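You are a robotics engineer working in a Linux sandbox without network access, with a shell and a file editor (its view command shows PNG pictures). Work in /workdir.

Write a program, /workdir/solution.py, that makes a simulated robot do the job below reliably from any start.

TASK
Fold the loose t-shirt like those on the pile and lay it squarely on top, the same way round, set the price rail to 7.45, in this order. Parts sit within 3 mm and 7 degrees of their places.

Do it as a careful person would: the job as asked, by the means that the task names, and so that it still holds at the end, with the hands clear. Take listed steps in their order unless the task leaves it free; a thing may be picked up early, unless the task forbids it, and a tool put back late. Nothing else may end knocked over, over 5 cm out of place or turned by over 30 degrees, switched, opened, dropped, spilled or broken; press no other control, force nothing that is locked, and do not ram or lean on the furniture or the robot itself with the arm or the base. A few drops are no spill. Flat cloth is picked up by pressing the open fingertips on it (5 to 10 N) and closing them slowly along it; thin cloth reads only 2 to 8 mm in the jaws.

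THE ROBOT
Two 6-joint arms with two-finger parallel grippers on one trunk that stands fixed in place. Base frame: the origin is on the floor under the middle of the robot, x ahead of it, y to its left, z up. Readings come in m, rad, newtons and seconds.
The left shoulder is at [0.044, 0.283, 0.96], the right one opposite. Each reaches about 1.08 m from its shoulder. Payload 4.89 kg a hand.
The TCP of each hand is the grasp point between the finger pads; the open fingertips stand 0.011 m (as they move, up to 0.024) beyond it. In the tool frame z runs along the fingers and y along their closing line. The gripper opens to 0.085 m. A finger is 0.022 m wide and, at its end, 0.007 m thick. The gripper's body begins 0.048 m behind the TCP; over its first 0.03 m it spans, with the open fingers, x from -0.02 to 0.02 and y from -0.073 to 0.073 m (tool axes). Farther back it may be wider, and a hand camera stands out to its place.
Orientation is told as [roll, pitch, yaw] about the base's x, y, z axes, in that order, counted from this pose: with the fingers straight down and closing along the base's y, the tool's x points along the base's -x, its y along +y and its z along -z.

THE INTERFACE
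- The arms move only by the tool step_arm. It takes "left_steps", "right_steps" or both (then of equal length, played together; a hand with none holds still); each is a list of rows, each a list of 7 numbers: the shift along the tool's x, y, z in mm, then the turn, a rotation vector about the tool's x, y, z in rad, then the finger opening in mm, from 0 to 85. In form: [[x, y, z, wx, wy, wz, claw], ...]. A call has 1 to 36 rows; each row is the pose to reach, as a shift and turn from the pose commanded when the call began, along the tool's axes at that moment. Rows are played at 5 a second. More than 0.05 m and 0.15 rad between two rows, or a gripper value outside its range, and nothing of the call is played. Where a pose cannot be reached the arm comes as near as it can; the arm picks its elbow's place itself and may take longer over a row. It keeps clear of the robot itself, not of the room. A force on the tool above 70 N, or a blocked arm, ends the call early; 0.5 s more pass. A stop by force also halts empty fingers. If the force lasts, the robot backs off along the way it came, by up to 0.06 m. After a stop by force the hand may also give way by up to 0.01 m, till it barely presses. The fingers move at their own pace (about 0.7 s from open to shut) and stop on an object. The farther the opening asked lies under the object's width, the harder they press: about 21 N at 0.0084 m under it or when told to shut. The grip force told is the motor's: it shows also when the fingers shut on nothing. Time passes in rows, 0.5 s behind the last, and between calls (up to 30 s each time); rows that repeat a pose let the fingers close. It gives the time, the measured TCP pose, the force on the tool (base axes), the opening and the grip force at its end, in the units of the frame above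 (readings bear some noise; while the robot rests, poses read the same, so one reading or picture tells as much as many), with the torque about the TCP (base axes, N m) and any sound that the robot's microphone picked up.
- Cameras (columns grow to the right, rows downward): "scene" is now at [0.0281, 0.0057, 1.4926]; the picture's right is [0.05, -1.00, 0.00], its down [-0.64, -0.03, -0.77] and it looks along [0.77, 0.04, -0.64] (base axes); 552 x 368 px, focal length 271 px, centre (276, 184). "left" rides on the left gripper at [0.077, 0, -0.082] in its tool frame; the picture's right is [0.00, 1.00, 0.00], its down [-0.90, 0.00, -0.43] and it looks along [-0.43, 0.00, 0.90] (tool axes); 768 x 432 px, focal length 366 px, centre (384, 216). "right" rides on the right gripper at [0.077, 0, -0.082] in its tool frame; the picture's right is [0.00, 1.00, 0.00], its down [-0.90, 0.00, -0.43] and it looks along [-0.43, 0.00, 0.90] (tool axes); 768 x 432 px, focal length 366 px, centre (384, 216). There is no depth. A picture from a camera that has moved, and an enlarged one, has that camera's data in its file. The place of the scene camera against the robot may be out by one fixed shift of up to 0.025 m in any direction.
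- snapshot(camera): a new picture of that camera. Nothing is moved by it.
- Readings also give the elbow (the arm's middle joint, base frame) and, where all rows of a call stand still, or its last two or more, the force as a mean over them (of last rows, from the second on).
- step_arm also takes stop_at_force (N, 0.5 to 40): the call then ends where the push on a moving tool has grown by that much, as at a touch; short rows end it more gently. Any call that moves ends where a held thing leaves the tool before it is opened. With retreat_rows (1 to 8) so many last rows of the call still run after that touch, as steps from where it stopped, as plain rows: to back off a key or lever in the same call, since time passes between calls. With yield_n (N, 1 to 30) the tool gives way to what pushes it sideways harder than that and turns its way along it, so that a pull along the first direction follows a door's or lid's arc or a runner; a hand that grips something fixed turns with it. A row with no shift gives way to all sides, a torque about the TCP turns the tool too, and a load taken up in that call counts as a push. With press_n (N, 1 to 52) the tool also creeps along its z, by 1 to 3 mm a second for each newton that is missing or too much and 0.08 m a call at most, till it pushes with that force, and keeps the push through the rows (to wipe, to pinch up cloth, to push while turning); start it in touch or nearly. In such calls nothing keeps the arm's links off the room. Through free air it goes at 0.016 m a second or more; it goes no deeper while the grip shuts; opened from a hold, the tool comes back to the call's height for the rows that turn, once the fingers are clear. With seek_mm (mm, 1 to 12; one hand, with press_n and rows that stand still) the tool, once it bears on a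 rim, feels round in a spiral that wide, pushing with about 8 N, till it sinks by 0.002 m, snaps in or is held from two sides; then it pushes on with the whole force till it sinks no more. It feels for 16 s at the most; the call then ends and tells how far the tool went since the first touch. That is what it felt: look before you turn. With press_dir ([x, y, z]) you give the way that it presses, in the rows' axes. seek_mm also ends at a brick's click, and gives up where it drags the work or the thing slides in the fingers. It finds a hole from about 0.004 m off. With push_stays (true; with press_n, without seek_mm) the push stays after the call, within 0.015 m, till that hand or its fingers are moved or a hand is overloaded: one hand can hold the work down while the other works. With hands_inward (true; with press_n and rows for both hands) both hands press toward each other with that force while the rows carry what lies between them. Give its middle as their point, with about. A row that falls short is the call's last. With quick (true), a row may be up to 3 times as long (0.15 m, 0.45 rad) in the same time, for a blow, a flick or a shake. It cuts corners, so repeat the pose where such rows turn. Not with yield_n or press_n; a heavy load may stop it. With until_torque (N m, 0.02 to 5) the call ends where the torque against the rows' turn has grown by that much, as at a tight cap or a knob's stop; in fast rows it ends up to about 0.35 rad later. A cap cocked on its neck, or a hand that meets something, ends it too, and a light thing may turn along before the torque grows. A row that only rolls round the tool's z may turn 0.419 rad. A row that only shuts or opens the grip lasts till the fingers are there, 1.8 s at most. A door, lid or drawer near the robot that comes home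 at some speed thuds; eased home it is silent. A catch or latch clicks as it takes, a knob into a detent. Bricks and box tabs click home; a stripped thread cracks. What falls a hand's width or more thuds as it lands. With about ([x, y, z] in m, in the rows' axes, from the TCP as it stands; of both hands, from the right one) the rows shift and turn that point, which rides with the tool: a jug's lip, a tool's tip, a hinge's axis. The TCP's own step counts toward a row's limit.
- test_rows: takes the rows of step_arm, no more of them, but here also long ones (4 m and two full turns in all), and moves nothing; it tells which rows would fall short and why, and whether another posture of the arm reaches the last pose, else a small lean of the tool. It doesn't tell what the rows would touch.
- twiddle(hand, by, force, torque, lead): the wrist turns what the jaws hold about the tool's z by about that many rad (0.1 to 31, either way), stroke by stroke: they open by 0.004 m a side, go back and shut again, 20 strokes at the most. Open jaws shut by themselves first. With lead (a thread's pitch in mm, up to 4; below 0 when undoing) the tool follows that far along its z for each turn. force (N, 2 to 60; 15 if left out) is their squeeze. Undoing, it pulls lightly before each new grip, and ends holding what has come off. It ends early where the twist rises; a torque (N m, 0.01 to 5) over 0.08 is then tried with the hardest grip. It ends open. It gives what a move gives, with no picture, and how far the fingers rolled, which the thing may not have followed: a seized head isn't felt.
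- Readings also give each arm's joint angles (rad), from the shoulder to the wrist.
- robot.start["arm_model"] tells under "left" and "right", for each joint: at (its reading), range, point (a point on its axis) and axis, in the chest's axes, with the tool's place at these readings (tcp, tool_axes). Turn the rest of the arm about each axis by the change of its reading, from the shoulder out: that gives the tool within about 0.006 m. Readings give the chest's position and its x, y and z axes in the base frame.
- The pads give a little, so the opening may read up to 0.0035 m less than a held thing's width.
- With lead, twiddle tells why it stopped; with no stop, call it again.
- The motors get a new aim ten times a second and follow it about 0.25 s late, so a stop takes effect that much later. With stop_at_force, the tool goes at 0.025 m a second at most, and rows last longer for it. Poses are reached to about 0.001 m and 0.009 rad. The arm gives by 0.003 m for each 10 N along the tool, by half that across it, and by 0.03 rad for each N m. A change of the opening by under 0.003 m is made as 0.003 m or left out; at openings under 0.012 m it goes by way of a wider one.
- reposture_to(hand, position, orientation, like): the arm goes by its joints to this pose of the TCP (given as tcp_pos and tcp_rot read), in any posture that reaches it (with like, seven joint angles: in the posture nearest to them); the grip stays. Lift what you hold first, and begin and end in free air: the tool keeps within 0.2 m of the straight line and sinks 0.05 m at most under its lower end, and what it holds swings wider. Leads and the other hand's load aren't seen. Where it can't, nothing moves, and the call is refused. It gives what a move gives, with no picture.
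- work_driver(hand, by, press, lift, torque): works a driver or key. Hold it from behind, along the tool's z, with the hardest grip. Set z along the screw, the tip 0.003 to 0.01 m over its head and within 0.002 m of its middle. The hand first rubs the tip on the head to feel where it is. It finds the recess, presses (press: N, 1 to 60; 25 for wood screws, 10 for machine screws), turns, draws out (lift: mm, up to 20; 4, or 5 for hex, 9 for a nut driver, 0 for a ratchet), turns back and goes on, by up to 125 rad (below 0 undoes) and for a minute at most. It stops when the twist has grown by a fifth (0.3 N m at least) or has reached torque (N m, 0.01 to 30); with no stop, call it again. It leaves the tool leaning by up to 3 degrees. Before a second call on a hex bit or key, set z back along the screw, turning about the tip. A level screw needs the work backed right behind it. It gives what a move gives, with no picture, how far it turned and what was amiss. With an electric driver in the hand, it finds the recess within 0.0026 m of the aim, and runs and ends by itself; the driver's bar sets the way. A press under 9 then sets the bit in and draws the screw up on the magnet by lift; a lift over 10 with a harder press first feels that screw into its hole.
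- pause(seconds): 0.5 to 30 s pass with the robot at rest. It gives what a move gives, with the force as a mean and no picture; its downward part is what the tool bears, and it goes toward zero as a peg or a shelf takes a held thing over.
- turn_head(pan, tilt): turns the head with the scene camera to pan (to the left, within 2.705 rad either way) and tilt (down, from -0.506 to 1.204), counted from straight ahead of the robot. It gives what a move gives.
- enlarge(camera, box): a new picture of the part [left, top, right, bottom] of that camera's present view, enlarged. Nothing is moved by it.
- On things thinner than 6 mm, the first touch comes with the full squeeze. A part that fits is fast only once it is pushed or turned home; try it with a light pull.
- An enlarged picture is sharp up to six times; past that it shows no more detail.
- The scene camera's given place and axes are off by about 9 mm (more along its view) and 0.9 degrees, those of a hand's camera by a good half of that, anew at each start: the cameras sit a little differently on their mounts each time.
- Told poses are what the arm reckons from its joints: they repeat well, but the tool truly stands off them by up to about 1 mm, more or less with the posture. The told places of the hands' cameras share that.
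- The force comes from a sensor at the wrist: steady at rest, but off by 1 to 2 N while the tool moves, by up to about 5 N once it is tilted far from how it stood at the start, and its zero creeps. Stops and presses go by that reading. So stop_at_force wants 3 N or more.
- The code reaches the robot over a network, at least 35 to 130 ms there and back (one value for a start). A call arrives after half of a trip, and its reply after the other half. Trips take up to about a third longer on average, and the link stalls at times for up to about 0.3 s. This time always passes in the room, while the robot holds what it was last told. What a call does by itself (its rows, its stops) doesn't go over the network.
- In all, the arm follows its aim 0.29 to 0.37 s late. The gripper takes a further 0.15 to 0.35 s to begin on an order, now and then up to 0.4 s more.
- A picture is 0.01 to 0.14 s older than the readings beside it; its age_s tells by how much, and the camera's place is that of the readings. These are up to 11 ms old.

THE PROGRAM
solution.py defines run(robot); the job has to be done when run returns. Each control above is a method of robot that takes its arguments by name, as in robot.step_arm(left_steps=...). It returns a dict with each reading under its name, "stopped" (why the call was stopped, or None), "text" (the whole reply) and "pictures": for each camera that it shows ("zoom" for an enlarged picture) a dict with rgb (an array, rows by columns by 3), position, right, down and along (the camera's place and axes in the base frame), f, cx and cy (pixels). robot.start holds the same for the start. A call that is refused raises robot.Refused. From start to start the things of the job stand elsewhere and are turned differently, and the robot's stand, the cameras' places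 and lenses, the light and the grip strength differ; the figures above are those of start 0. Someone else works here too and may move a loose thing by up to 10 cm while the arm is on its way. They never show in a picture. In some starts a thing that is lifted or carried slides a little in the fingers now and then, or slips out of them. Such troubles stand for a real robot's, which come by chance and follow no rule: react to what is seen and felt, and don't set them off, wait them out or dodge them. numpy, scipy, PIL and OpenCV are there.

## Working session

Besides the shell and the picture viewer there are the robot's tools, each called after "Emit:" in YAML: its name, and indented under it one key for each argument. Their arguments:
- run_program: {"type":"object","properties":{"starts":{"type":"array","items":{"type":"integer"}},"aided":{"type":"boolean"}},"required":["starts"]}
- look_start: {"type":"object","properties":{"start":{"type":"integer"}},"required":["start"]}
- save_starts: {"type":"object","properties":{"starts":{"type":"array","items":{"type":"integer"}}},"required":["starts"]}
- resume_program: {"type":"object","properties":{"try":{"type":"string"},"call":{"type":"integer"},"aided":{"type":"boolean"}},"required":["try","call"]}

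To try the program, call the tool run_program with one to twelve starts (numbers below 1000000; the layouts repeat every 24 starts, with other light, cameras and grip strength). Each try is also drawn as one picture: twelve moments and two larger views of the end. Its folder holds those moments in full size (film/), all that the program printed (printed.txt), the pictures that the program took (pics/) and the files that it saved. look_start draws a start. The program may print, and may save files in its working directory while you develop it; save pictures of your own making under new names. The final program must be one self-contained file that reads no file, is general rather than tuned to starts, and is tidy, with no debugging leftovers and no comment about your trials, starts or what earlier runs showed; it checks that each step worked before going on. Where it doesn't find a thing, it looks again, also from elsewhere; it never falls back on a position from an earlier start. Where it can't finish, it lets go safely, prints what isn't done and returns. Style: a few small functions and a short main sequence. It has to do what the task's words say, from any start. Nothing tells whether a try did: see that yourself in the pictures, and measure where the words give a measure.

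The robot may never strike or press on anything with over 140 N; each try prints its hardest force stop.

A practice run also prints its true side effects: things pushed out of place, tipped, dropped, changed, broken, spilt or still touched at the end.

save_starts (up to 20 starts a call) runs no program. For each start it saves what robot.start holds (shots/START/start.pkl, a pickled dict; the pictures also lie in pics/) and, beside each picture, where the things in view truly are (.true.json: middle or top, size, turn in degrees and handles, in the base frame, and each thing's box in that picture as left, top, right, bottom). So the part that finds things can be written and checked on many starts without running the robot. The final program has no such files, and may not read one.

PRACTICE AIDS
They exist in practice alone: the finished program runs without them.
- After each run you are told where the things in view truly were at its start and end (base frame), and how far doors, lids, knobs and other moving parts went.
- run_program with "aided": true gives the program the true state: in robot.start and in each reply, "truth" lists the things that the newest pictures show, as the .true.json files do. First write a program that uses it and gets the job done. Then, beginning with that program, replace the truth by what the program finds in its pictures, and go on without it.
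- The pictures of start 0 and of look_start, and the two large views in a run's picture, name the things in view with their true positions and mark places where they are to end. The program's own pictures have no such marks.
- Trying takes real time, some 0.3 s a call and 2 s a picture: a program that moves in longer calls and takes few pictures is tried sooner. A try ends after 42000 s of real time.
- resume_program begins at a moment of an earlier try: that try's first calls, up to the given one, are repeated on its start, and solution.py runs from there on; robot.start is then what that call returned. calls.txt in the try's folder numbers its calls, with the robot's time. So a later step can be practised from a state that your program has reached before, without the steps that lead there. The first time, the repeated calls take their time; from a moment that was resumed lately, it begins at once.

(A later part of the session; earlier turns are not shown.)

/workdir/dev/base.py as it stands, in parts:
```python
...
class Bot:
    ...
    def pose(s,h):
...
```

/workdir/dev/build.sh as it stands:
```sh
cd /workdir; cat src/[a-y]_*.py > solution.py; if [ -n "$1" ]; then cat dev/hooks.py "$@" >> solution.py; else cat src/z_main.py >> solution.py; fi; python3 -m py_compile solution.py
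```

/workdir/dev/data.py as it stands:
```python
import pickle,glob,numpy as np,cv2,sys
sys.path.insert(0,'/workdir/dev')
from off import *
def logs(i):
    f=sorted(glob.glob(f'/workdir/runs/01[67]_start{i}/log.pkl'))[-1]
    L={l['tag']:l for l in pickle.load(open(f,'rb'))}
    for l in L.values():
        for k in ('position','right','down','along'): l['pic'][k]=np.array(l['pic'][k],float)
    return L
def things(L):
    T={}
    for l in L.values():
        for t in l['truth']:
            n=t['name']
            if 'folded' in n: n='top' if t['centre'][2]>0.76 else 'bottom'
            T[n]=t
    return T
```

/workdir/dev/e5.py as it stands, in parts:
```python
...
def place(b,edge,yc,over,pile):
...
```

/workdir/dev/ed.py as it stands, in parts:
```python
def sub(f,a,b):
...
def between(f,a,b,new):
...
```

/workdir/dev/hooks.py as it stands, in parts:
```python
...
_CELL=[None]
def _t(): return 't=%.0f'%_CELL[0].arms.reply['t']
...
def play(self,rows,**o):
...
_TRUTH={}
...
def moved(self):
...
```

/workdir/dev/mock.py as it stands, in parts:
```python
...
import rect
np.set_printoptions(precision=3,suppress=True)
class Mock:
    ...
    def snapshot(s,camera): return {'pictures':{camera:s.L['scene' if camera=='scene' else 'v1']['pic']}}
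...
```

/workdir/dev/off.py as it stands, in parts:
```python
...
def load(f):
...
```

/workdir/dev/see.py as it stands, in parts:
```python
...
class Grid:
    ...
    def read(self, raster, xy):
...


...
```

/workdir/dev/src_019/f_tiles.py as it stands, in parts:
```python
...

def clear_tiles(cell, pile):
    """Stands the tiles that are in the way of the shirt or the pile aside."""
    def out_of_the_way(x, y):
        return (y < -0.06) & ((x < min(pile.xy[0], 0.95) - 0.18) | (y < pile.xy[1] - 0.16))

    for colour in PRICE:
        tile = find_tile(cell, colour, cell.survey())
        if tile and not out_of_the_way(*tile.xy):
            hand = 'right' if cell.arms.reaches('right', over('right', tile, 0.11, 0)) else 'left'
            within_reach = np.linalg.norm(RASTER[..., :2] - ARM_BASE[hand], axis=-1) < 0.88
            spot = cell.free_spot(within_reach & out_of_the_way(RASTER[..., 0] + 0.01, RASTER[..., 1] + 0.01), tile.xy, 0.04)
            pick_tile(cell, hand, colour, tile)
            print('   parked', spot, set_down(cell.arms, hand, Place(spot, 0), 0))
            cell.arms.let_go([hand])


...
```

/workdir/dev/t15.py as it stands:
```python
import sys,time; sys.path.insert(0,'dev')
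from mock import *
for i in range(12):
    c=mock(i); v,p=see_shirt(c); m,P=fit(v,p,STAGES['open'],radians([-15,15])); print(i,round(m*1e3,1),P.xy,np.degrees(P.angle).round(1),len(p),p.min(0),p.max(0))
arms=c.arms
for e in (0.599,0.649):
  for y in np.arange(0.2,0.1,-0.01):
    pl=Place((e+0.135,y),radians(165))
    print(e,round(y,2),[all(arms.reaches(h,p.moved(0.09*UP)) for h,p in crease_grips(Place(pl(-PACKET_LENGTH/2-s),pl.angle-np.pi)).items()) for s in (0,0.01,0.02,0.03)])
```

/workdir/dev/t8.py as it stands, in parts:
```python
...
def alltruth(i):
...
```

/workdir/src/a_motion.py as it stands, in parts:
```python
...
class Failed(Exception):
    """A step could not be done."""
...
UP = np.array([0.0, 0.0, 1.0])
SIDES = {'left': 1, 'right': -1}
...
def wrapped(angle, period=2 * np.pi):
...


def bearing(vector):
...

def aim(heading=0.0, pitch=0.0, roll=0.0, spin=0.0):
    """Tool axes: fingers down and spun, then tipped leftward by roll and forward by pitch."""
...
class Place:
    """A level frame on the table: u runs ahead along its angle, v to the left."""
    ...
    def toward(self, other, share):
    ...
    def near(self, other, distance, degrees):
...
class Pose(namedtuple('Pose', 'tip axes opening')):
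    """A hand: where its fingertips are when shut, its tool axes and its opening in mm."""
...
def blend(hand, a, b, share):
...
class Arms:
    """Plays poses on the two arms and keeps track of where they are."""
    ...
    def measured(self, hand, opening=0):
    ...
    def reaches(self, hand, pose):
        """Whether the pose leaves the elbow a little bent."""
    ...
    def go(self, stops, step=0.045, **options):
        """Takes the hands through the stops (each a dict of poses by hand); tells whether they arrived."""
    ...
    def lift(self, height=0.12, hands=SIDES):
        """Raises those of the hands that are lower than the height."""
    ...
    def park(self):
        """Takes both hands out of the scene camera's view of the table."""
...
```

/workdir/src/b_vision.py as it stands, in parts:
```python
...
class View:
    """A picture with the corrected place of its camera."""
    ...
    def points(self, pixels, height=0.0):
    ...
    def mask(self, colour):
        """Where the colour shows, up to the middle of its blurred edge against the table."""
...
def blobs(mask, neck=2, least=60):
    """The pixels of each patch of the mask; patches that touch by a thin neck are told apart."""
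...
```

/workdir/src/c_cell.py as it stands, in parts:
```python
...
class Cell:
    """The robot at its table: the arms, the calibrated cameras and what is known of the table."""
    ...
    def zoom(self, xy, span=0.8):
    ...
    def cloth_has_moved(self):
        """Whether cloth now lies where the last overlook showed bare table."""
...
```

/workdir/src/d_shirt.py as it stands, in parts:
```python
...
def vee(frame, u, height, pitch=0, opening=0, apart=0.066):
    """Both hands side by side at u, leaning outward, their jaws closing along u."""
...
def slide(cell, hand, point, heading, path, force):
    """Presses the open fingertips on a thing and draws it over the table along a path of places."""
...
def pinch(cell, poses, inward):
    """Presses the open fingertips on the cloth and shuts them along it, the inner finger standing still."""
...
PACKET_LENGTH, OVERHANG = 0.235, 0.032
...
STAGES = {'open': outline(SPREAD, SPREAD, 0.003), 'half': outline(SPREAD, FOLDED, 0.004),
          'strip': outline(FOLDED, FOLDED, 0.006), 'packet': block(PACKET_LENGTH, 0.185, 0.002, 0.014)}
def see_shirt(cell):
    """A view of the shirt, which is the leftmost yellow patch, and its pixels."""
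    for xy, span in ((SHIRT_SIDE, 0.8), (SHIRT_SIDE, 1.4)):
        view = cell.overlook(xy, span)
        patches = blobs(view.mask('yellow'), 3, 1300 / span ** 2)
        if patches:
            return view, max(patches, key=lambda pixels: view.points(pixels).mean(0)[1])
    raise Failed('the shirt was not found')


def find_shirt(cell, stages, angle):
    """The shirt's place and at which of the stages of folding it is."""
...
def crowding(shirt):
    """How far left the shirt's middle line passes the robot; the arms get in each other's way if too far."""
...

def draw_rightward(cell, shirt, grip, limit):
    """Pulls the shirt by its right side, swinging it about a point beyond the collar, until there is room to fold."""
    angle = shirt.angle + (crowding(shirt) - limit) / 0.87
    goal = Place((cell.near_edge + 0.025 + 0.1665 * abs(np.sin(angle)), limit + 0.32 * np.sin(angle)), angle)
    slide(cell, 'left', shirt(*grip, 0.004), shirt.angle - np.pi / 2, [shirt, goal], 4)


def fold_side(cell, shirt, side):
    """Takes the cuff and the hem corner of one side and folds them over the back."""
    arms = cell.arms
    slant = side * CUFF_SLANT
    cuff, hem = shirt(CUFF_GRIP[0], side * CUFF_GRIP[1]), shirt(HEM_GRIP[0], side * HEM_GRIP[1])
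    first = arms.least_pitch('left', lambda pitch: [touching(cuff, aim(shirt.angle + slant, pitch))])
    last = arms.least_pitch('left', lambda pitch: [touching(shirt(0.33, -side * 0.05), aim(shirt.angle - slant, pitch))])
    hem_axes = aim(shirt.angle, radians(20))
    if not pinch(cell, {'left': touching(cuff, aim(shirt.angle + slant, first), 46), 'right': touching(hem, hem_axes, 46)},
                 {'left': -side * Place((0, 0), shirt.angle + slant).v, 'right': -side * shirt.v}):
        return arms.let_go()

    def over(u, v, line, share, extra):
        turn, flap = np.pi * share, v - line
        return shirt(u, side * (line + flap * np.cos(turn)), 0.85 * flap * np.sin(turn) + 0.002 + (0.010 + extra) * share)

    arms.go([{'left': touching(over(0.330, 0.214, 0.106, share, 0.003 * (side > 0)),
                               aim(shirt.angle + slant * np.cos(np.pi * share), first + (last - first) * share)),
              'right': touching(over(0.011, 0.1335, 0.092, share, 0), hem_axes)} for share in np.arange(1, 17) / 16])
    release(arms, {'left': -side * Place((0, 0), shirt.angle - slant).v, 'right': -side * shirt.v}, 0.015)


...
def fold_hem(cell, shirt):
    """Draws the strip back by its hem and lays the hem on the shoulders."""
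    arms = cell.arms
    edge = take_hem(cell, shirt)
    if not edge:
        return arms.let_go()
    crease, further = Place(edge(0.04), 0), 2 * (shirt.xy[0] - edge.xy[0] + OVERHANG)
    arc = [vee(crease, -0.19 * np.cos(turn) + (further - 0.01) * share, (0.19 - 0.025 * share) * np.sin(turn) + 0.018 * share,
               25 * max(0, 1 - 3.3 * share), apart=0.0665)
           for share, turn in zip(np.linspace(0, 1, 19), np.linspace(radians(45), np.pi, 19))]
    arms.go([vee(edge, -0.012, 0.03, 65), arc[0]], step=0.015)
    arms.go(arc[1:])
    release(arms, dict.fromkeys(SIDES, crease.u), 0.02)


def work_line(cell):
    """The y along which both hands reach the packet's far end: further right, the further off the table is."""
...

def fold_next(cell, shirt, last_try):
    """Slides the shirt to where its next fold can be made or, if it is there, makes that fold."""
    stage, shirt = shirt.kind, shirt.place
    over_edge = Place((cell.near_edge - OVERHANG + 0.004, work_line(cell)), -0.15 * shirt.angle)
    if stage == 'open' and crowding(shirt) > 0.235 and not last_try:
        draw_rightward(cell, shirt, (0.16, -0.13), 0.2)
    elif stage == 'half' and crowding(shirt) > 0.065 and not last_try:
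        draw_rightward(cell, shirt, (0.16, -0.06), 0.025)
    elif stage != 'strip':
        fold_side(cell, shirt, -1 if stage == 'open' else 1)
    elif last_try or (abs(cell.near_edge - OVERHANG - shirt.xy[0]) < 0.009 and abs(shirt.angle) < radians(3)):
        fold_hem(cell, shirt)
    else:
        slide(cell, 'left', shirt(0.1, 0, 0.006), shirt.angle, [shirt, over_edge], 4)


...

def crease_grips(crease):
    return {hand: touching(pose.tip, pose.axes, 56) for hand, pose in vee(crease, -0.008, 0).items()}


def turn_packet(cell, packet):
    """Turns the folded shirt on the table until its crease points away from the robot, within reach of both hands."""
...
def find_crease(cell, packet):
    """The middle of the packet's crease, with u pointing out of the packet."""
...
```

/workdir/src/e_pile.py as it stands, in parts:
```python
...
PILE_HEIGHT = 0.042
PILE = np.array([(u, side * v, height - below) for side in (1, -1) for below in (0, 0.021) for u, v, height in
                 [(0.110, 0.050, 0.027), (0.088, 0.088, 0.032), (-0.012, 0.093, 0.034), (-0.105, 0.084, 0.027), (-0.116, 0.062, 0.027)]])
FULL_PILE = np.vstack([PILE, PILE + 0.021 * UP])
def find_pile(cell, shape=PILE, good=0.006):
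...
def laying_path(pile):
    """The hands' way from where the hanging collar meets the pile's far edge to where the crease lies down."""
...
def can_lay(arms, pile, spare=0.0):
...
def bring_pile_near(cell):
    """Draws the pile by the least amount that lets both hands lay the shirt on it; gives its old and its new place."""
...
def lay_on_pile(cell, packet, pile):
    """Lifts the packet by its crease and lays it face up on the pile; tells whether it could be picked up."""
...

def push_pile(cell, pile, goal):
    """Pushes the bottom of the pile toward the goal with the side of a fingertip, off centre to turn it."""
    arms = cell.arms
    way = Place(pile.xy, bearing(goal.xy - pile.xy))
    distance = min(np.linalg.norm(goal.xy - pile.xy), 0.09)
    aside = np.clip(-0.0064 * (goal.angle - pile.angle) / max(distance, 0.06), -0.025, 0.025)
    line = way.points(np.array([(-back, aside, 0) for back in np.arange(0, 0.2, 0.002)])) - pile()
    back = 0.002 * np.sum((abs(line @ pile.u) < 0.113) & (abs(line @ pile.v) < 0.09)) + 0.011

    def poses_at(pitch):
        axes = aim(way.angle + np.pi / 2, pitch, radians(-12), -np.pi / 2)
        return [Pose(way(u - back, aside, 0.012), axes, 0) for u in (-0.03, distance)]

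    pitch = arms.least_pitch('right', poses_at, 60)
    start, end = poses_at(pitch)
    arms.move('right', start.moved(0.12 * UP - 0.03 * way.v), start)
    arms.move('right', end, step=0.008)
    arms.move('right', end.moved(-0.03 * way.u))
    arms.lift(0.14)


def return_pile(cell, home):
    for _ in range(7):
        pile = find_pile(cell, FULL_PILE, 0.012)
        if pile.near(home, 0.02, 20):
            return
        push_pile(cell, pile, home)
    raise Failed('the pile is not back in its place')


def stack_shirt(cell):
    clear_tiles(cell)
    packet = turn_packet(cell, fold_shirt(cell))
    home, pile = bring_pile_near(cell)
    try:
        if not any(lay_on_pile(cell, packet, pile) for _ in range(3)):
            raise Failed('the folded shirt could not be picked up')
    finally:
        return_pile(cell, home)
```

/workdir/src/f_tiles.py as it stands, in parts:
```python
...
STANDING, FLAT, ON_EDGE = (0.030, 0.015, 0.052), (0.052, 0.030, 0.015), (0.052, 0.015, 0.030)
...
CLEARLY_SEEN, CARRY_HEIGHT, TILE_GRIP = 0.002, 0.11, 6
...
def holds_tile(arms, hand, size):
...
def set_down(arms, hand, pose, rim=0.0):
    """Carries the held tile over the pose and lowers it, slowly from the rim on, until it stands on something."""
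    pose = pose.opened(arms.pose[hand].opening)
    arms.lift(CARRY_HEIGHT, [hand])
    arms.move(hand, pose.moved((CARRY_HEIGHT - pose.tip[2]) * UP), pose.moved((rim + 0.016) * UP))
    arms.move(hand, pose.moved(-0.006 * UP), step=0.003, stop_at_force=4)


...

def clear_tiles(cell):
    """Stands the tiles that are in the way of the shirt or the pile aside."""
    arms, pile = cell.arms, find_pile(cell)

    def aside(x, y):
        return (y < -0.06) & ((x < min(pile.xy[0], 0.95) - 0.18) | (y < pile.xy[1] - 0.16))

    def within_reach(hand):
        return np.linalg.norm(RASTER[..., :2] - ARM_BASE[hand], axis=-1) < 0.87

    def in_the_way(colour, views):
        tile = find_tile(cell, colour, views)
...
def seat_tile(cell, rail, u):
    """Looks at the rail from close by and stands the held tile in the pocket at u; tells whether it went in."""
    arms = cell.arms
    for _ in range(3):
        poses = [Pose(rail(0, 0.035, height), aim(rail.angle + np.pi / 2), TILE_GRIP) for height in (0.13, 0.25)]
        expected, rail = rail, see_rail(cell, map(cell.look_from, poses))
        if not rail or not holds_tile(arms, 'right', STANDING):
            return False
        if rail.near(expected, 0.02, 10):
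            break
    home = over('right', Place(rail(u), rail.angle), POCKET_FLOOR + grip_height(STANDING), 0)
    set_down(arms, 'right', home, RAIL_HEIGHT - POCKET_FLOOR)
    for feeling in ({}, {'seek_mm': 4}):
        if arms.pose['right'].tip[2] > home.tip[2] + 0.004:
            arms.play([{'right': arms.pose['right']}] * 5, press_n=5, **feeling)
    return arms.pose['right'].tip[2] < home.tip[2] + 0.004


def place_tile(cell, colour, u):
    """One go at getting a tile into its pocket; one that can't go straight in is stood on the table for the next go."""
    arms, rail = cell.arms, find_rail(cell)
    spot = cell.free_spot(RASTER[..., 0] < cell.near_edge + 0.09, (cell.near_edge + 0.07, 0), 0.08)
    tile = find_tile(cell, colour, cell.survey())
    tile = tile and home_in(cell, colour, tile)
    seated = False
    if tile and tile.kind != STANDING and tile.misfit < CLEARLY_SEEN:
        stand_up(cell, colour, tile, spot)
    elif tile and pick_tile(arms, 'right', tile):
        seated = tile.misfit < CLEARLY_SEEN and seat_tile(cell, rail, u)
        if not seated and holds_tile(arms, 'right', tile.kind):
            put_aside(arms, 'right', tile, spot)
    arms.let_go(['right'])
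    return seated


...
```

View /workdir/pics/m.png

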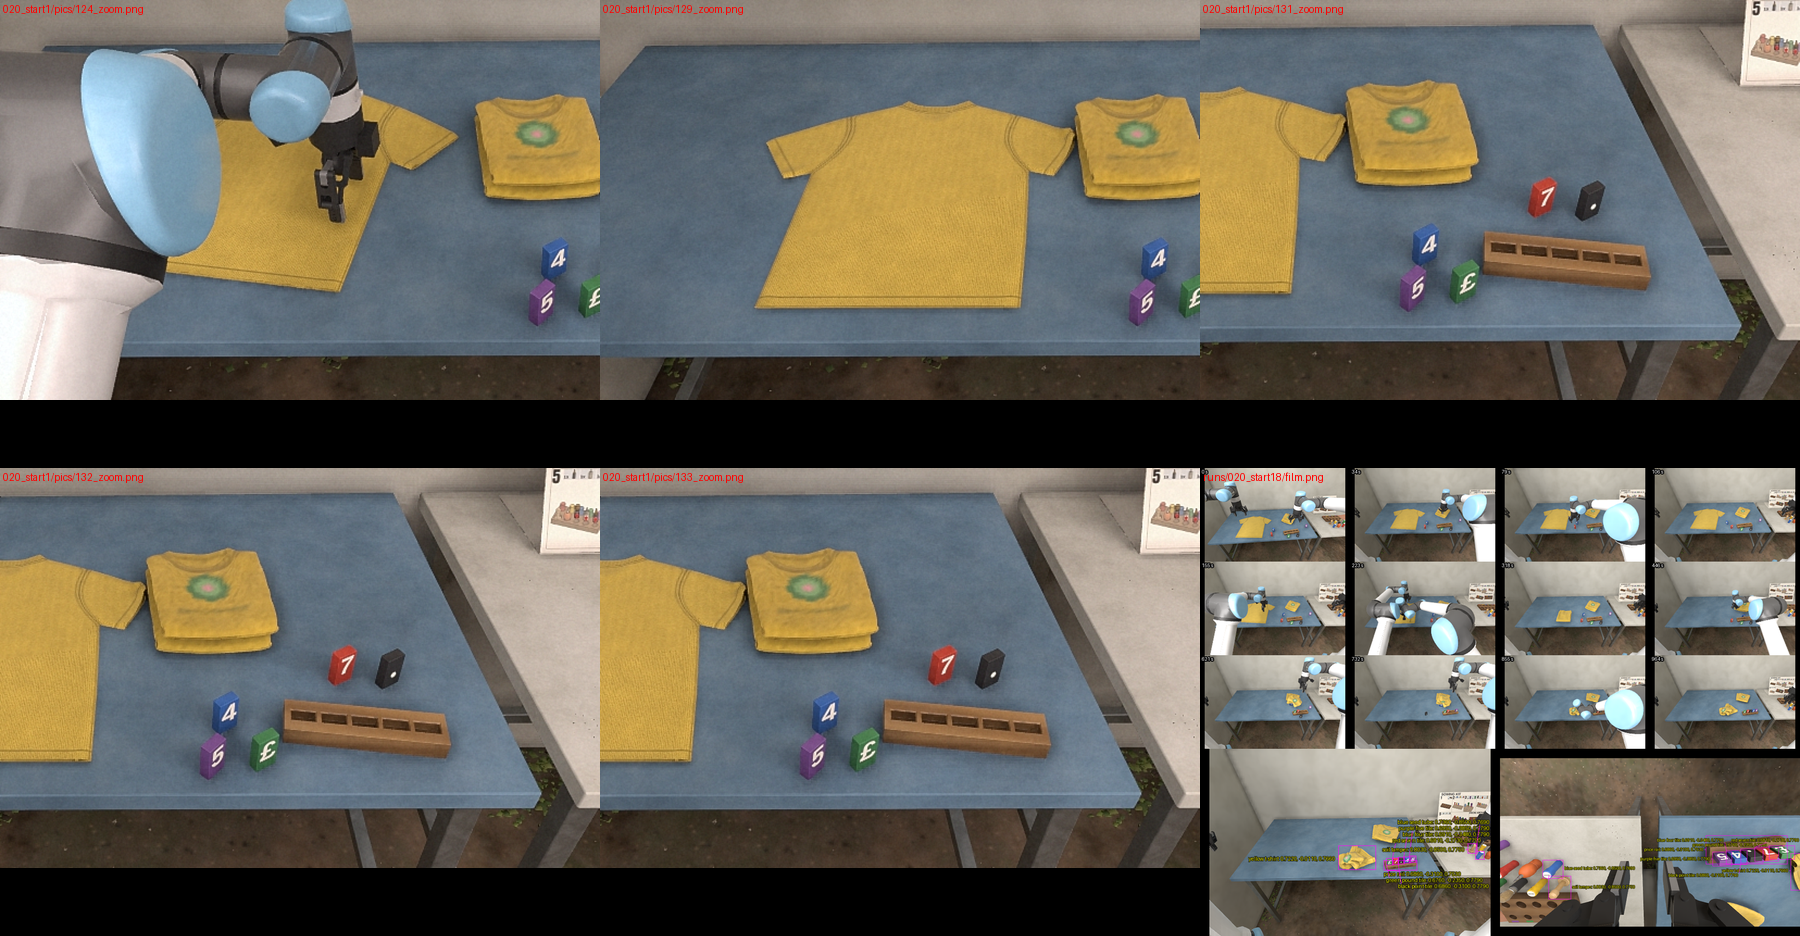

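```bash
cd /workdir && cp -r src dev/src_020 && python3 - <<'E'
import sys; sys.path.insert(0,'dev')
from ed import *
# shirt
sub('src/d_shirt.py',"patches = blobs(view.mask('yellow'), 3, 1300 / span ** 2)","patches = blobs(view.mask('yellow'), round(8 / span), 1300 / span ** 2)")
between('src/d_shirt.py','def draw_rightward','def fold_side','''def draw_rightward(cell, shirt, grip_v, limit, least_angle=-np.pi):
    """Pulls the shirt by its right side, swinging it about a point near the collar, until there is room to fold."""
    swing = max((crowding(shirt) - limit) / 0.87, least_angle - shirt.angle)
    pivot, angle = max((crowding(shirt) - limit) / swing - 0.32, 0.36), shirt.angle + swing
    goal = Place((cell.near_edge + 0.025 + 0.1665 * abs(np.sin(angle)), limit + 0.32 * np.sin(angle)), angle)
    slide(cell, 'left', shirt(0.24 - 0.025 / (pivot - 0.23), grip_v, 0.004), shirt.angle - np.pi / 2, [shirt, goal], 7)


''')
between('src/d_shirt.py','def fold_next','def crease_grips','''def fold_next(cell, shirt, pile_edge, last_try):
    """Slides the shirt to where its next fold can be made or, if it is there, makes that fold."""
    stage, shirt = shirt.kind, shirt.place
    over_edge = Place((cell.near_edge - OVERHANG + 0.004, work_line(cell)), -0.3 * shirt.angle)
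    if stage == 'open' and crowding(shirt) > 0.24 and not last_try:
        sleeve_clears_pile = (pile_edge + 0.02 + 0.259 - 0.205) / 0.66
        draw_rightward(cell, shirt, -0.13, 0.205, sleeve_clears_pile)
    elif stage == 'half' and crowding(shirt) > 0.065 and not last_try:
        draw_rightward(cell, shirt, -0.06, 0.025)
    elif stage != 'strip':
        fold_side(cell, shirt, -1 if stage == 'open' else 1)
    elif last_try or (-0.017 < shirt.xy[0] + OVERHANG - cell.near_edge < 0.009 and abs(shirt.angle) < radians(7)):
        fold_hem(cell, shirt)
    else:
        slide(cell, 'left', shirt(0.1, 0, 0.006), shirt.angle, [shirt, over_edge], 4)


def fold_shirt(cell, pile_edge):
    """Folds both sides in and the hem up, looking after each move; gives the place of the packet."""
    shirt = find_shirt(cell, ['open'], 0)
    for stage, folded in zip(STAGES, list(STAGES)[1:]):
        for move in range(7):
            fold_next(cell, shirt, pile_edge, last_try=move > 3)
            shirt = find_shirt(cell, [stage, folded], shirt.place.angle)
            if shirt.kind == folded:
                break
        else:
            raise Failed('the shirt could not be picked up to fold it')
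    return shirt.place


''')
sub('src/d_shirt.py','(further - 0.01) * share','(further - 0.02) * share')
# pile
between('src/e_pile.py','def push_pile',None,'''def push_pile(cell, pile, goal):
    """Pushes the bottom of the pile toward the goal with the side of a fingertip, off centre to turn it."""
    arms, gap = cell.arms, np.linalg.norm(goal.xy - pile.xy)
    way = Place(pile.xy, bearing(goal.xy - pile.xy) if gap > 0.025 else pile.angle - np.pi / 2)
    side, wanted = np.copysign(1, way.angle), np.clip(gap, 0.025, 0.09)
    aside = -0.0064 * np.clip(goal.angle - pile.angle, -0.25, 0.25) / wanted
    line = way.points(np.array([(-back, aside, 0) for back in np.arange(0, 0.2, 0.002)])) - pile()
    back = 0.002 * np.sum((abs(line @ pile.u) < 0.113) & (abs(line @ pile.v) < 0.09)) + 0.011

    def stroke(distance, pitch):
        axes = aim(way.angle - side * np.pi / 2, pitch, side * radians(14), side * np.pi / 2)
        start, end = (Pose(way(u - back, aside, 0.012), axes, 0) for u in (-0.025, distance))
        return [start.moved(0.1 * UP + side * 0.04 * way.v), start, end]

    for distance in (wanted, 0.7 * wanted, 0.4 * wanted):
        for pitch in radians(np.arange(37)):
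            poses = stroke(distance * (1 + aside ** 2 / 0.0064), pitch)
            for hand in SIDES:
                if all(arms.reaches(hand, pose) for pose in poses):
                    if arms.move(hand, *poses[:2]) and not cell.cloth_has_moved():
                        arms.move(hand, poses[2], step=0.008)
                        arms.move(hand, arms.pose[hand].moved(-0.025 * way.u))
                    return arms.lift(0.14)
    raise Failed('the pile is out of reach')


def return_pile(cell, home):
    for _ in range(7):
        pile = find_pile(cell, FULL_PILE, 0.012)
        if pile.near(home, 0.025, 20):
            return
        push_pile(cell, pile, home)
    raise Failed('the pile is not back in its place')


def stack_shirt(cell):
    pile = find_pile(cell)
    clear_tiles(cell, pile)
    packet = turn_packet(cell, fold_shirt(cell, pile.points(PILE)[:, 1].max()))
    home, pile = bring_pile_near(cell)
    try:
        if not any(lay_on_pile(cell, packet, pile) for _ in range(3)):
            raise Failed('the folded shirt could not be picked up')
    finally:
        return_pile(cell, home)


''')
# tiles
sub('src/f_tiles.py','''def clear_tiles(cell):
    """Stands the tiles that are in the way of the shirt or the pile aside."""
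    arms, pile = cell.arms, find_pile(cell)
''','''def clear_tiles(cell, pile):
    """Stands the tiles that are in the way of the shirt or the pile aside."""
    arms = cell.arms
''')
sub('src/f_tiles.py','''    arms.move(hand, pose.moved((CARRY_HEIGHT - pose.tip[2]) * UP), pose.moved((rim + 0.016) * UP))
    arms.move(hand, pose.moved(-0.006 * UP), step=0.003, stop_at_force=4)
''','''    if arms.move(hand, pose.moved((CARRY_HEIGHT - pose.tip[2]) * UP), pose.moved((rim + 0.016) * UP)):
        arms.move(hand, pose.moved(-0.006 * UP), step=0.003, stop_at_force=4)
''')
sub('src/f_tiles.py','''    for feeling in ({}, {'seek_mm': 4}):
        if arms.pose['right'].tip[2] > home.tip[2] + 0.004:
            arms.play([{'right': arms.pose['right']}] * 5, press_n=5, **feeling)
    return arms.pose['right'].tip[2] < home.tip[2] + 0.004
''','''    for feeling in ({}, {'seek_mm': 4}):
        if 0.006 < arms.pose['right'].tip[2] - home.tip[2] < 0.025 and holds_tile(arms, 'right', STANDING):
            arms.play([{'right': arms.pose['right']}] * 5, press_n=5, **feeling)
    return arms.pose['right'].tip[2] - home.tip[2] <= 0.006 and holds_tile(arms, 'right', STANDING)
''')
sub('src/f_tiles.py',"if tile and tile.kind != STANDING and tile.misfit < CLEARLY_SEEN:","if tile and tile.kind != STANDING:")
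sub('src/f_tiles.py',"seated = tile.misfit < CLEARLY_SEEN and seat_tile(cell, rail, u)","seated = seat_tile(cell, rail, u)")
sub('dev/hooks.py',"np.set_printoptions(","_LOG=open('log.txt','w')\n_print=print\ndef print(*a):\n    _print(*a,file=_LOG,flush=True)\n    if str(a[0]).startswith('Not done'): _print(*a)\nnp.set_printoptions(")
E
cat dev/t8.py | head -30; cat dev/mock.py | head -80
```

```text
import sys,time; sys.path.insert(0,'dev')
from data import *
exec(open('src/a_motion.py').read()+open('src/b_vision.py').read())
HALF=[(0,0.1665),(0.263,0.1665),(0.249,0.204),(0.340,0.259),(0.408,0.138),(0.45,0.052)]
OUT=np.array([(u,v,0) for u,v in HALF]+[(u,-v,0) for u,v in HALF[::-1]])
def alltruth(i):
    T={}
    for c in ('left','right','scene'):
        for t in json.load(open(f'/workdir/shots/{i}/pics/000_{c}.true.json'))['things']:
            n=t['name']
            if 'folded' in n: n='top' if t['centre'][2]>0.76 else 'bottom'
            T[n]=t
    if i<12: T.update(things(logs(i)))
    return T
if __name__=='__main__':
  ims=[]
  for i in range(24):
    T=alltruth(i); im=np.full((190,380,3),255,np.uint8); k=300
    px=lambda P:np.stack([(0.66-P[...,1])*k,(1.2-P[...,0])*k],-1).astype(np.int32)
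    cv2.line(im,px(np.array([0.6,0])),px(np.array([1.2,0])),(200,200,200))
    t=T['yellow t-shirt']; oc=np.array(t['own_corners'])[:,:2]; o=(oc[0]+oc[1])/2; P=Place(o,bearing(t['neck'][:2]-o))
    cv2.fillPoly(im,[px(P.points(OUT))],(60,200,240))
    for n,t in T.items():
        if 'size' in t and t['centre'][1]>-0.6:
            a,b=t['size'][:2]; Q=Place(t['centre'],radians(t['yaw'])).points(np.array([(a,b,0),(a,-b,0),(-a,-b,0),(-a,b,0)])/2)
            cv2.fillPoly(im,[px(Q)],(0,0,200) if 'tile' in n else (40,90,150) if 'rail' in n else (0,160,200))
    cv2.putText(im,'%d'%i,(2,14),0,0.5,(0,0,0)); cv2.rectangle(im,(0,0),(379,189),(0,0,0)); ims.append(im)
  cv2.imwrite('pics/m.png',np.vstack([np.hstack(ims[j:j+4]) for j in range(0,24,4)]))
import sys; sys.path.insert(0,'dev')
from data import *
from rect import *
import rect
np.set_printoptions(precision=3,suppress=True)
class Mock:
    def __init__(s,i):
        s.start=start(i); s.L=logs(i); s.t=0; s.w=3
        s.p={h:(np.array(s.start[h+'_tcp_pos']),aim()) for h in SIDES}; s.g=dict.fromkeys(SIDES,85)
    def step_arm(s,**k):
        for h in SIDES:
            if h+'_steps' in k:
                R=np.array(k[h+'_steps']); assert 1<=len(R)<=36; R0=np.vstack([np.zeros(7),R])
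                assert np.linalg.norm(np.diff(R0[:,:3],axis=0),axis=1).max()<=50,R; assert (R[:,6]>=0).all() and (R[:,6]<=85).all()
                Q=Rotation.from_rotvec(R0[:,3:6]); assert (Q[:-1].inv()*Q[1:]).magnitude().max()<=0.15,(Q[:-1].inv()*Q[1:]).magnitude()
                p,r=s.p[h]
                for row,q in zip(R,Q[1:]):
                    P=Pose(p+r@row[:3]/1000+FINGERTIP*(r@q.as_matrix())[:,2]-0.74*UP,r@q.as_matrix(),0)
                    if not s.arms.reaches(h,P): print('     unreachable',h,P.tip); break
                s.p[h]=(p+r@R[-1,:3]/1000,r@Q[-1].as_matrix()); s.g[h]=R[-1,6]
        s.t+=len(R)*0.2+0.6; d={'t':s.t,'stopped':None,'text':''}
        for h in SIDES: d.update({h+'_tcp_pos':s.p[h][0],h+'_tcp_rot':Rotation.from_matrix(s.p[h][1]@FINGERS_DOWN).as_euler('xyz'),h+'_width':max(s.g[h],s.w)/1000,h+'_contact_force':np.zeros(3)})
        return d
    def enlarge(s,camera,box): return {'pictures':{'zoom':s.L['zl' if box[0]<150 else 'zr']['pic']}}
    def snapshot(s,camera): return {'pictures':{camera:s.L['scene' if camera=='scene' else 'v1']['pic']}}
def mock(i):
    m=Mock(i); c=Cell.__new__(Cell); c.robot=m; c.arms=m.arms=Arms(m); c.errors,(c.near_edge,c.right_edge)=pickle.load(open('dev/cal.pkl','rb'))[i]
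    c.top=np.array([[x,y,0] for x in (c.near_edge,1.25) for y in (c.right_edge,0.8)]); c.overview=c.snapshot('scene'); return c
if __name__=='__main__':
  for i in [0,10]:
    print('---',i); cell=mock(i); arms=cell.arms; e=cell.near_edge
    home=find_pile(cell); print(plan_pockets(cell))
    shirt=find_shirt(cell,['open'],0); fold_next(cell,shirt,False); fold_side(cell,Place((e+0.04,0.24),0.1),-1); fold_side(cell,Place((e+0.06,0.12),0.25),1)
    print('hem'); fold_hem(cell,Place((e-0.03,0.17),0))
    print('turn'); real=find_shirt; ns=turn_packet.__globals__
    ns['find_shirt']=lambda c,s,a: Sighting(0,Place((e+0.135,0.17),a),'packet')
    try: print(turn_packet(cell,Place((e+0.16,0.17),0)).xy)
    except Failed as x: print(x)
    ns['find_shirt']=real
    fc=ns['find_crease']; ns['find_crease']=lambda c,p: Place((e+0.25,0.15),-0.26); print(lay_on_pile(cell,None,Place((0.93,-0.06),0.1))); ns['find_crease']=fc
    cell.robot.w=15
    for a in (0,1,2,3,4,5): print('stand',a); stand_up(cell,'red',Sighting(0,Place((0.7,-0.3),a),ON_EDGE),np.array([e+0.07,0,0]))
    for f,a in ((clear_tiles,()),(bring_pile_near,()),(set_price,({'red':0.038},))):
        try: f(cell,*a)
        except Failed as x: print(x)
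```

```bash
cd /workdir && cat > dev/t14.py <<'E'
import sys; sys.path.insert(0,'dev')
from t8 import alltruth
import glob
exec(''.join(open(f).read() for f in sorted(glob.glob('src/[a-y]_*.py'))))
class A(Arms):
    def __init__(s): s.table=0.74; s.pose={}; s.log=[]
    def move(s,h,*p,**k):
        s.pose[h]=p[-1]; s.log.append((h,p[-1])); return True
    def lift(s,*a): pass
class C:
    def cloth_has_moved(s): return False
f=lambda p:'(%.3f %.3f %.0f)'%(*p.xy,np.degrees(p.angle))
for i in range(24):
    T=alltruth(i); t=T['top']; home=pile=Place(t['centre'],wrapped(radians(t['yaw']),np.pi/2))
    c=C(); c.arms=A()
    if not can_lay(c.arms,pile):
        easy = Place((min(pile.xy[0], 0.95), -0.06), np.clip(pile.angle, radians(4), radians(13)))
        pile = next((p for p in (pile.toward(easy, share) for share in np.linspace(0, 1, 21)) if can_lay(c.arms, p, 0.012)), easy)
    s='%2d home %s near %s'%(i,f(home),f(pile))
    for _ in range(7):
        if pile.near(home,0.025,20): break
        c.arms.log=[]
        try: push_pile(c,pile,home)
        except Failed as e: s+=' FAIL'; break
        h,a=c.arms.log[0]; b=c.arms.log[1][1]; d=b.tip-a.tip; L=np.linalg.norm(d); u=d/L; L-=0.025
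        off=np.cross(u,a.tip-pile())[2]
        pile=Place(pile()+u*L*0.0064/(0.0064+off**2),pile.angle-L*off/(0.0064+off**2))
        s+=' | %s tilt %.0f off %.3f %s'%(h[0],np.degrees(np.arccos(-a.axes[2,2])),off,f(pile))
    print(s)
E
python3 dev/t14.py
```

```text
 0 home (0.948 -0.196 31) near (0.948 -0.121 21) | l tilt 27 off -0.015 (0.948 -0.196 31)
 1 home (0.959 -0.079 5) near (0.959 -0.079 5)
 2 home (1.010 -0.226 -2) near (0.953 -0.068 4) | r tilt 25 off 0.007 (0.984 -0.153 -2) | r tilt 20 off 0.000 (1.010 -0.226 -2)
 3 home (0.980 -0.108 -18) near (0.954 -0.067 1) | r tilt 23 off 0.033 (0.980 -0.108 -14)
 4 home (0.916 -0.211 -5) near (0.916 -0.136 -1) | r tilt 25 off 0.007 (0.916 -0.211 -5)
 5 home (0.948 -0.249 7) near (0.948 -0.098 7) | l tilt 28 off 0.000 (0.948 -0.188 7) | r tilt 25 off 0.000 (0.948 -0.249 7)
 6 home (0.968 -0.291 1) near (0.952 -0.083 4) | l tilt 28 off 0.003 (0.959 -0.173 1) | r tilt 25 off 0.000 (0.966 -0.263 1) | r tilt 18 off -0.000 (0.968 -0.291 1)
 7 home (0.922 -0.100 -3) near (0.922 -0.100 -3)
 8 home (0.915 -0.290 15) near (0.915 -0.163 14) | r tilt 21 off -0.001 (0.915 -0.253 15) | r tilt 15 off -0.000 (0.915 -0.290 15)
 9 home (0.946 -0.123 1) near (0.946 -0.091 3) | l tilt 21 off 0.005 (0.946 -0.123 1)
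10 home (0.955 -0.144 24) near (0.953 -0.115 20) | l tilt 20 off -0.015 (0.955 -0.144 24)
11 home (0.920 -0.183 23) near (0.920 -0.165 21)Traceback (most recent call last):
  File "/workdir/dev/t14.py", line 14, in <module>
    T=alltruth(i); t=T['top']; home=pile=Place(t['centre'],wrapped(radians(t['yaw']),np.pi/2))
                     ~^^^^^^^
KeyError: 'top'
```

```bash
cd /workdir && sed -i "s/t=T\['top'\];/t=T.get('top') or T.get('bottom');\n    if not t: print(i,'no truth'); continue\n   /" dev/t14.py && python3 dev/t14.py | tail -12
```

```text
12 no truth
13 no truth
14 no truth
15 home (0.923 -0.113 3) near (0.923 -0.113 3)
16 no truth
17 no truth
18 home (0.969 -0.275 -31) near (0.951 -0.071 2) | l tilt 31 off 0.018 (0.959 -0.160 -12) | r tilt 30 off 0.018 (0.967 -0.250 -26) | r tilt 23 off 0.021 (0.969 -0.275 -31)
19 no truth
20 no truth
21 home (0.898 -0.158 -4) near (0.898 -0.158 -4)
22 home (0.897 -0.325 -3) near (0.897 -0.179 1) | r tilt 18 off 0.005 (0.897 -0.269 -3) | r tilt 14 off 0.000 (0.897 -0.325 -3)
23 no truth
```

```bash
cd /workdir && python3 - <<'E'
s=open('dev/t14.py').read()
a=s.index('for i in range(24)'); b=s.index('    c=C()')
s=s[:a]+'''import itertools
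for i,(x,y,h) in enumerate(itertools.product((0.89,0.96,1.03),(-0.08,-0.14,-0.33),(-34,0,34))):
    home=pile=Place((x,y),radians(h))
'''+s[b:]
open('dev/t15.py','w').write(s)
E
python3 dev/t15.py | cut -c1-250
```

```text
 0 home (0.890 -0.080 -34) near (0.890 -0.075 -25)
 1 home (0.890 -0.080 0) near (0.890 -0.080 0)
 2 home (0.890 -0.080 34) near (0.890 -0.080 34)
 3 home (0.890 -0.140 -34) near (0.890 -0.108 -19) | l tilt 23 off 0.050 (0.890 -0.140 -33)
 4 home (0.890 -0.140 0) near (0.890 -0.140 0)
 5 home (0.890 -0.140 34) near (0.890 -0.140 34)
 6 home (0.890 -0.330 -34) near (0.890 -0.154 -9) | r tilt 20 off 0.018 (0.890 -0.244 -24) | r tilt 15 off 0.014 (0.890 -0.330 -34)
 7 home (0.890 -0.330 0) near (0.890 -0.181 2) | r tilt 16 off 0.003 (0.890 -0.272 -0) | r tilt 14 off 0.000 (0.890 -0.330 -0)
 8 home (0.890 -0.330 34) near (0.890 -0.209 25) | r tilt 14 off -0.012 (0.890 -0.299 34) | r tilt 14 off -0.000 (0.890 -0.330 34)
 9 home (0.960 -0.080 -34) near (0.951 -0.063 -2) | l tilt 38 off 0.064 (0.951 -0.088 -16)
10 home (0.960 -0.080 0) near (0.960 -0.080 0)
11 home (0.960 -0.080 34) near (0.953 -0.066 19)
12 home (0.960 -0.140 -34) near (0.951 -0.068 0) | l tilt 29 off 0.022 (0.960 -0.140 -14)
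13 home (0.960 -0.140 0) near (0.952 -0.080 3) | l tilt 23 off 0.006 (0.960 -0.140 0)
14 home (0.960 -0.140 34) near (0.954 -0.092 21) | l tilt 18 off -0.029 (0.960 -0.140 34)
15 home (0.960 -0.330 -34) near (0.950 -0.073 2) | l tilt 31 off 0.018 (0.954 -0.163 -12) | r tilt 31 off 0.018 (0.957 -0.253 -27) | r tilt 22 off 0.011 (0.960 -0.330 -34)
16 home (0.960 -0.330 0) near (0.951 -0.087 4) | l tilt 29 off 0.004 (0.954 -0.177 -0) | r tilt 26 off -0.000 (0.958 -0.267 0) | r tilt 18 off 0.000 (0.960 -0.330 -0)
17 home (0.960 -0.330 34) near (0.952 -0.114 17) | l tilt 28 off -0.018 (0.955 -0.204 32) | r tilt 23 off -0.003 (0.959 -0.294 34) | r tilt 18 off -0.000 (0.960 -0.330 34)
18 home (1.030 -0.080 -34) near (0.954 -0.061 2) | l tilt 14 off 0.020 (1.030 -0.080 -12) FAIL
19 home (1.030 -0.080 0) near (0.958 -0.062 4) | l tilt 14 off 0.005 (1.030 -0.080 -0)
20 home (1.030 -0.080 34) near (0.958 -0.062 15) | r tilt 14 off -0.022 (1.030 -0.080 29)
21 home (1.030 -0.140 -34) near (0.954 -0.064 2) | r tilt 18 off 0.018 (1.018 -0.128 -12) FAIL
22 home (1.030 -0.140 0) near (0.958 -0.068 4) | r tilt 16 off 0.004 (1.022 -0.132 0)
23 home (1.030 -0.140 34) near (0.962 -0.072 16) | r tilt 14 off -0.018 (1.026 -0.136 30)
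24 home (1.030 -0.330 -34) near (0.954 -0.073 2) | r tilt 30 off 0.018 (0.980 -0.160 -12) | r tilt 25 off 0.018 (1.005 -0.246 -27) | r tilt 21 off 0.010 (1.030 -0.330 -34)
25 home (1.030 -0.330 0) near (0.954 -0.073 4) | r tilt 27 off 0.005 (0.980 -0.160 -0) | r tilt 21 off 0.000 (1.005 -0.246 -0) | r tilt 19 off 0.000 (1.030 -0.330 -0)
26 home (1.030 -0.330 34) near (0.958 -0.087 15) | r tilt 21 off -0.018 (0.984 -0.173 29) | r tilt 20 off -0.006 (1.009 -0.260 34) | r tilt 19 off 0.000 (1.030 -0.330 34)
```

```bash
cd /workdir && sed -i 's/pile.near(home, 0.025, 20)/pile.near(home, 0.025, 23)/' src/e_pile.py && ls dev; grep -n "" runs/020_start7/calls.txt | sed -n '228,262p' | cut -d: -f2 | tr '\n' ';'; grep -l "cell.pkl" dev/*.py
```

```text
base.py
build.sh
cal.pkl
data.py
e1.py
e10.py
e11.py
e2.py
e3.py
e4.py
e5.py
e6.py
e7.py
e8.py
e9.py
ed.py
f1.py
f2.py
hooks.py
kin.py
last.sh
mock.py
mont.py
off.py
rect.py
see.py
src_019
src_020
t1.py
t10.py
t11.py
t12.py
t13.py
t14.py
t15.py
t2.py
t3.py
t4.py
t5.py
t6.py
t7.py
t8.py
t9.py
x1.py
x2.py
zm.sh
zsel.py
228 459.7 s snapshot;229 461.2 s step_arm;230 463.0 s step_arm;231 465.1 s step_arm;232 466.2 s step_arm;233 467.8 s step_arm;234 467.9 s snapshot;235 471.4 s step_arm;236 473.6 s step_arm;237 475.3 s step_arm;238 478.5 s step_arm;239 480.2 s step_arm;240 481.3 s step_arm;241 484.3 s step_arm;242 484.4 s enlarge;243 484.6 s enlarge;244 484.8 s enlarge;245 488.2 s step_arm;246 488.3 s snapshot;247 490.8 s step_arm;248 490.9 s snapshot;249 494.3 s step_arm;250 494.4 s snapshot;251 498.0 s step_arm;252 500.1 s step_arm;253 502.1 s step_arm;254 503.4 s step_arm;255 507.1 s step_arm;256 509.4 s step_arm;257 511.3 s step_arm;258 513.0 s step_arm;259 514.0 s step_arm;260 517.5 s step_arm;261 517.6 s enlarge;262 517.8 s enlarge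;dev/hooks.py
```

```bash
cd /workdir && awk '$2>396 && $2<453' runs/020_start7/calls.txt | tr '\n' ';'; cat dev/f2.py | head -40
```

```text
196 396.6 s step_arm;197 400.6 s step_arm;198 400.7 s enlarge;199 400.9 s enlarge;200 404.4 s step_arm;201 405.4 s step_arm;202 405.5 s enlarge;203 412.2 s step_arm;204 413.5 s step_arm;205 416.6 s step_arm;206 416.6 s enlarge;207 416.8 s enlarge;208 417.0 s enlarge;209 417.2 s enlarge;210 422.2 s step_arm;211 423.4 s step_arm;212 423.5 s enlarge;213 425.8 s step_arm;214 430.0 s step_arm;215 435.9 s step_arm;216 441.9 s step_arm;217 446.1 s step_arm;218 447.2 s step_arm;219 452.1 s step_arm;220 452.2 s enlarge;221 452.4 s enlarge;222 452.5 s enlarge;223 452.8 s enlarge;224 452.9 s enlarge;d=np.radians
def e2(a): return np.array([np.cos(a),np.sin(a),0])
def Rz(a): return Rot.from_euler('z',a).as_matrix()
def press(b,h,c0,R0_,c1,turn,op=85,force=5,h0=0.015):
    z=np.array([0,0,h0]); tip=lambda c,R:c+z-0.011*R[:,2]+[0,0,0.01*np.hypot(*R[:2,2])]
    b.go(step=0.049,**{h:[(tip(c0,R0_)+[0,0,0.08],R0_,op),(tip(c0,R0_),R0_)]})
    n=int(max(np.linalg.norm(c1-c0)/0.015,abs(turn)/0.14))+1
    P=[(*b.cmd[h],op)]*6+[(tip(c0+(c1-c0)*i/n,Rz(turn*i/n)@R0_),Rz(turn*i/n)@R0_,op) for i in range(1,n+1)]
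    b.play({h:P},press_n=force); b.show('pressed')
    b.go(**{h:(b.cmd[h][0]+[0,0,0.1],None)})
def vee(s,a,pitch,roll=20):
    return Rz(a)@Rot.from_euler('y',-pitch).as_matrix()@lean(-s*d(90),d(roll),0 if s>0 else -np.pi+1e-3)
HS=(('left',1),('right',-1))
def pair(F,u,hh,pt,w,op=0):
    return {h:(F(u,s*w,hh)-0.0235*vee(s,F.a,pt)[:,2],vee(s,F.a,pt),op) for h,s in HS}
def via(b,K,**kw): return b.go(**kw,**{h:[k[h] for k in K] for h,s in HS})
```

```bash
cd /workdir && cat > dev/res.py <<'E'
def resumed(robot,d):
    c=Cell.__new__(Cell); c.robot=robot; c.arms=Arms(robot); _CELL[0]=c
    c.errors=_pk.load(open(f'/workdir/runs/{d}/errors.pkl','rb'))
    c.near_edge,c.right_edge,c.arms.table,pic=_pk.load(open(f'/workdir/runs/{d}/cell.pkl','rb'))
    c.arms.pose={h:c.arms.measured(h,p.opening) for h,p in c.arms.pose.items()}
    c.overview=View(pic,'scene',c.errors['scene'])
    c.top=np.array([[x,y,0] for x in (c.near_edge,1.25) for y in (c.right_edge,0.8)])
    return c
def peek(cell,P,tag,span=0.6):
    cell.zoom(P(0.0)[:2],span); s=_TRUTH['yellow t-shirt']
    L=lambda p:(((np.array(p)-[0,0,0.74]-P())@np.array([P.u,P.v,UP]).T)*1000).round().astype(int).tolist()
    print(tag,_t(),'own',L(s['own_corners']),'neck',L(s['neck']),'top %.3f'%(s['top_z']-0.74))
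E
cat > dev/g1.py <<'E'
def run(robot):
    cell=resumed(robot,'020_start7'); arms=cell.arms
    packet=find_shirt(cell,['packet'],radians(160)).place
    pile=find_pile(cell)
    crease=find_crease(cell,packet); peek(cell,crease,'before')
    pinch(cell, crease_grips(crease), dict.fromkeys(SIDES, -crease.u)); peek(cell,crease,'pinched')
    for u, height, pitch in [(-0.04, 0.04, 0), (-0.10, 0.17, 10), (-0.14, 0.29, 30)]:
        arms.go([vee(crease, u, height, pitch, apart=0.0665)], step=0.02); peek(cell,crease,'lift')
    robot.pause(seconds=2); peek(cell,crease,'waited')
    cell.snapshot('left'); cell.snapshot('right')
    far, *down = laying_path(pile)
    arms.go([far] * 4, step=0.02); peek(cell,pile,'far')
    cell.snapshot('left'); cell.snapshot('right')
    arms.go(down[:1], step=0.012); peek(cell,pile,'down')
    for share in (0.25,0.5,0.75,1):
        arms.go([{h:blend(h,down[0][h],down[1][h],share) for h in SIDES}], step=0.012); peek(cell,pile,'lay')
    arms.go([vee(pile, u, PILE_HEIGHT + height, 45, 30) for u, height in [(-0.09, 0.014), (-0.097, 0.018), (-0.15, 0.04)]], step=0.012)
    arms.lift(0.16); arms.park(); peek(cell,pile,'end',0.35)
E
bash dev/build.sh dev/res.py dev/g1.py; python3 - <<'E'
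import json
t=json.load(open('/workdir/shots/0/pics/000_scene.true.json'))
for x in t['things']:
    if 'shirt' in x['name']: print(x)
E
```

```text
{'name': 'yellow t-shirt', 'centre': [0.864, 0.236, 0.742], 'corners': [[0.639, 0.061, 0.742], [0.988, -0.012, 0.743], [0.97, 0.492, 0.743], [0.627, 0.394, 0.742]], 'top_z': 0.748, 'own_corners': [[0.639, 0.061, 0.742], [0.627, 0.394, 0.742], [0.97, 0.492, 0.743], [0.988, -0.012, 0.743]], 'lies_open': 1.0, 'neck': [1.067, 0.243, 0.742], 'box': [175, 160, 291, 232]}
```

Emit:
resume_program:
  try: "020_start7"
  call: 209
  aided: true

```text
start 7: the program ran to its end; ended at 461 s after 38 calls; force stops 0; side effects: none; picture: runs/021_start7/film.png
truly, at the start (base frame, m): yellow t-shirt middle [0.887, 0.335, 0.742], its own corners (two of the hem, then the upper outer ends) [[0.652, 0.174, 0.742], [0.66, 0.507, 0.742], [1.008, 0.585, 0.743], [0.996, 0.081, 0.743]], the middle of its top edge [1.09, 0.331, 0.742], 100% lying open; price rail middle [0.691, -0.182, 0.753], turned -93.0 degrees; green pound tile middle [0.771, -0.358, 0.766], turned -25.0 degrees; red seven tile middle [0.721, 0.081, 0.766], turned -142.0 degrees; black point tile middle [0.622, 0.152, 0.766], turned 20.0 degrees; blue four tile middle [0.636, -0.095, 0.766], turned 95.0 degrees; purple five tile middle [0.787, 0.082, 0.766], turned -117.0 degrees; folded yellow t-shirt middle [0.922, -0.1, 0.771], turned -93.0 degrees; folded yellow t-shirt middle [0.92, -0.1, 0.75], turned -96.0 degrees
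truly, at the end (base frame, m): yellow t-shirt middle [0.921, -0.102, 0.795], its own corners (two of the hem, then the upper outer ends) [[1.023, -0.028, 0.785], [1.001, -0.158, 0.789], [0.963, -0.088, 0.788], [0.979, -0.115, 0.8]], the middle of its top edge [1.033, -0.124, 0.782], 31% lying open; price rail middle [0.691, -0.182, 0.753], turned -93.0 degrees; green pound tile middle [0.771, -0.358, 0.766], turned -25.0 degrees; red seven tile middle [0.786, -0.265, 0.755], turned -150.0 degrees; black point tile middle [0.639, -0.319, 0.766], turned -60.0 degrees; blue four tile middle [0.636, -0.095, 0.766], turned 95.0 degrees; purple five tile middle [0.875, -0.265, 0.766], turned 120.0 degrees; blue seed tube middle [0.736, -0.75, 0.769], turned -90.0 degrees; dust blower middle [0.736, -0.816, 0.782], turned -90.0 degrees; soil tamper middle [0.803, -0.75, 0.775], turned -90.0 degrees; purple seed tube middle [0.669, -0.882, 0.769], turned -90.0 degrees; yellow seed tube middle [0.803, -0.816, 0.769], turned -90.0 degrees; red seed tube middle [0.736, -0.882, 0.769], turned -90.0 degrees
```

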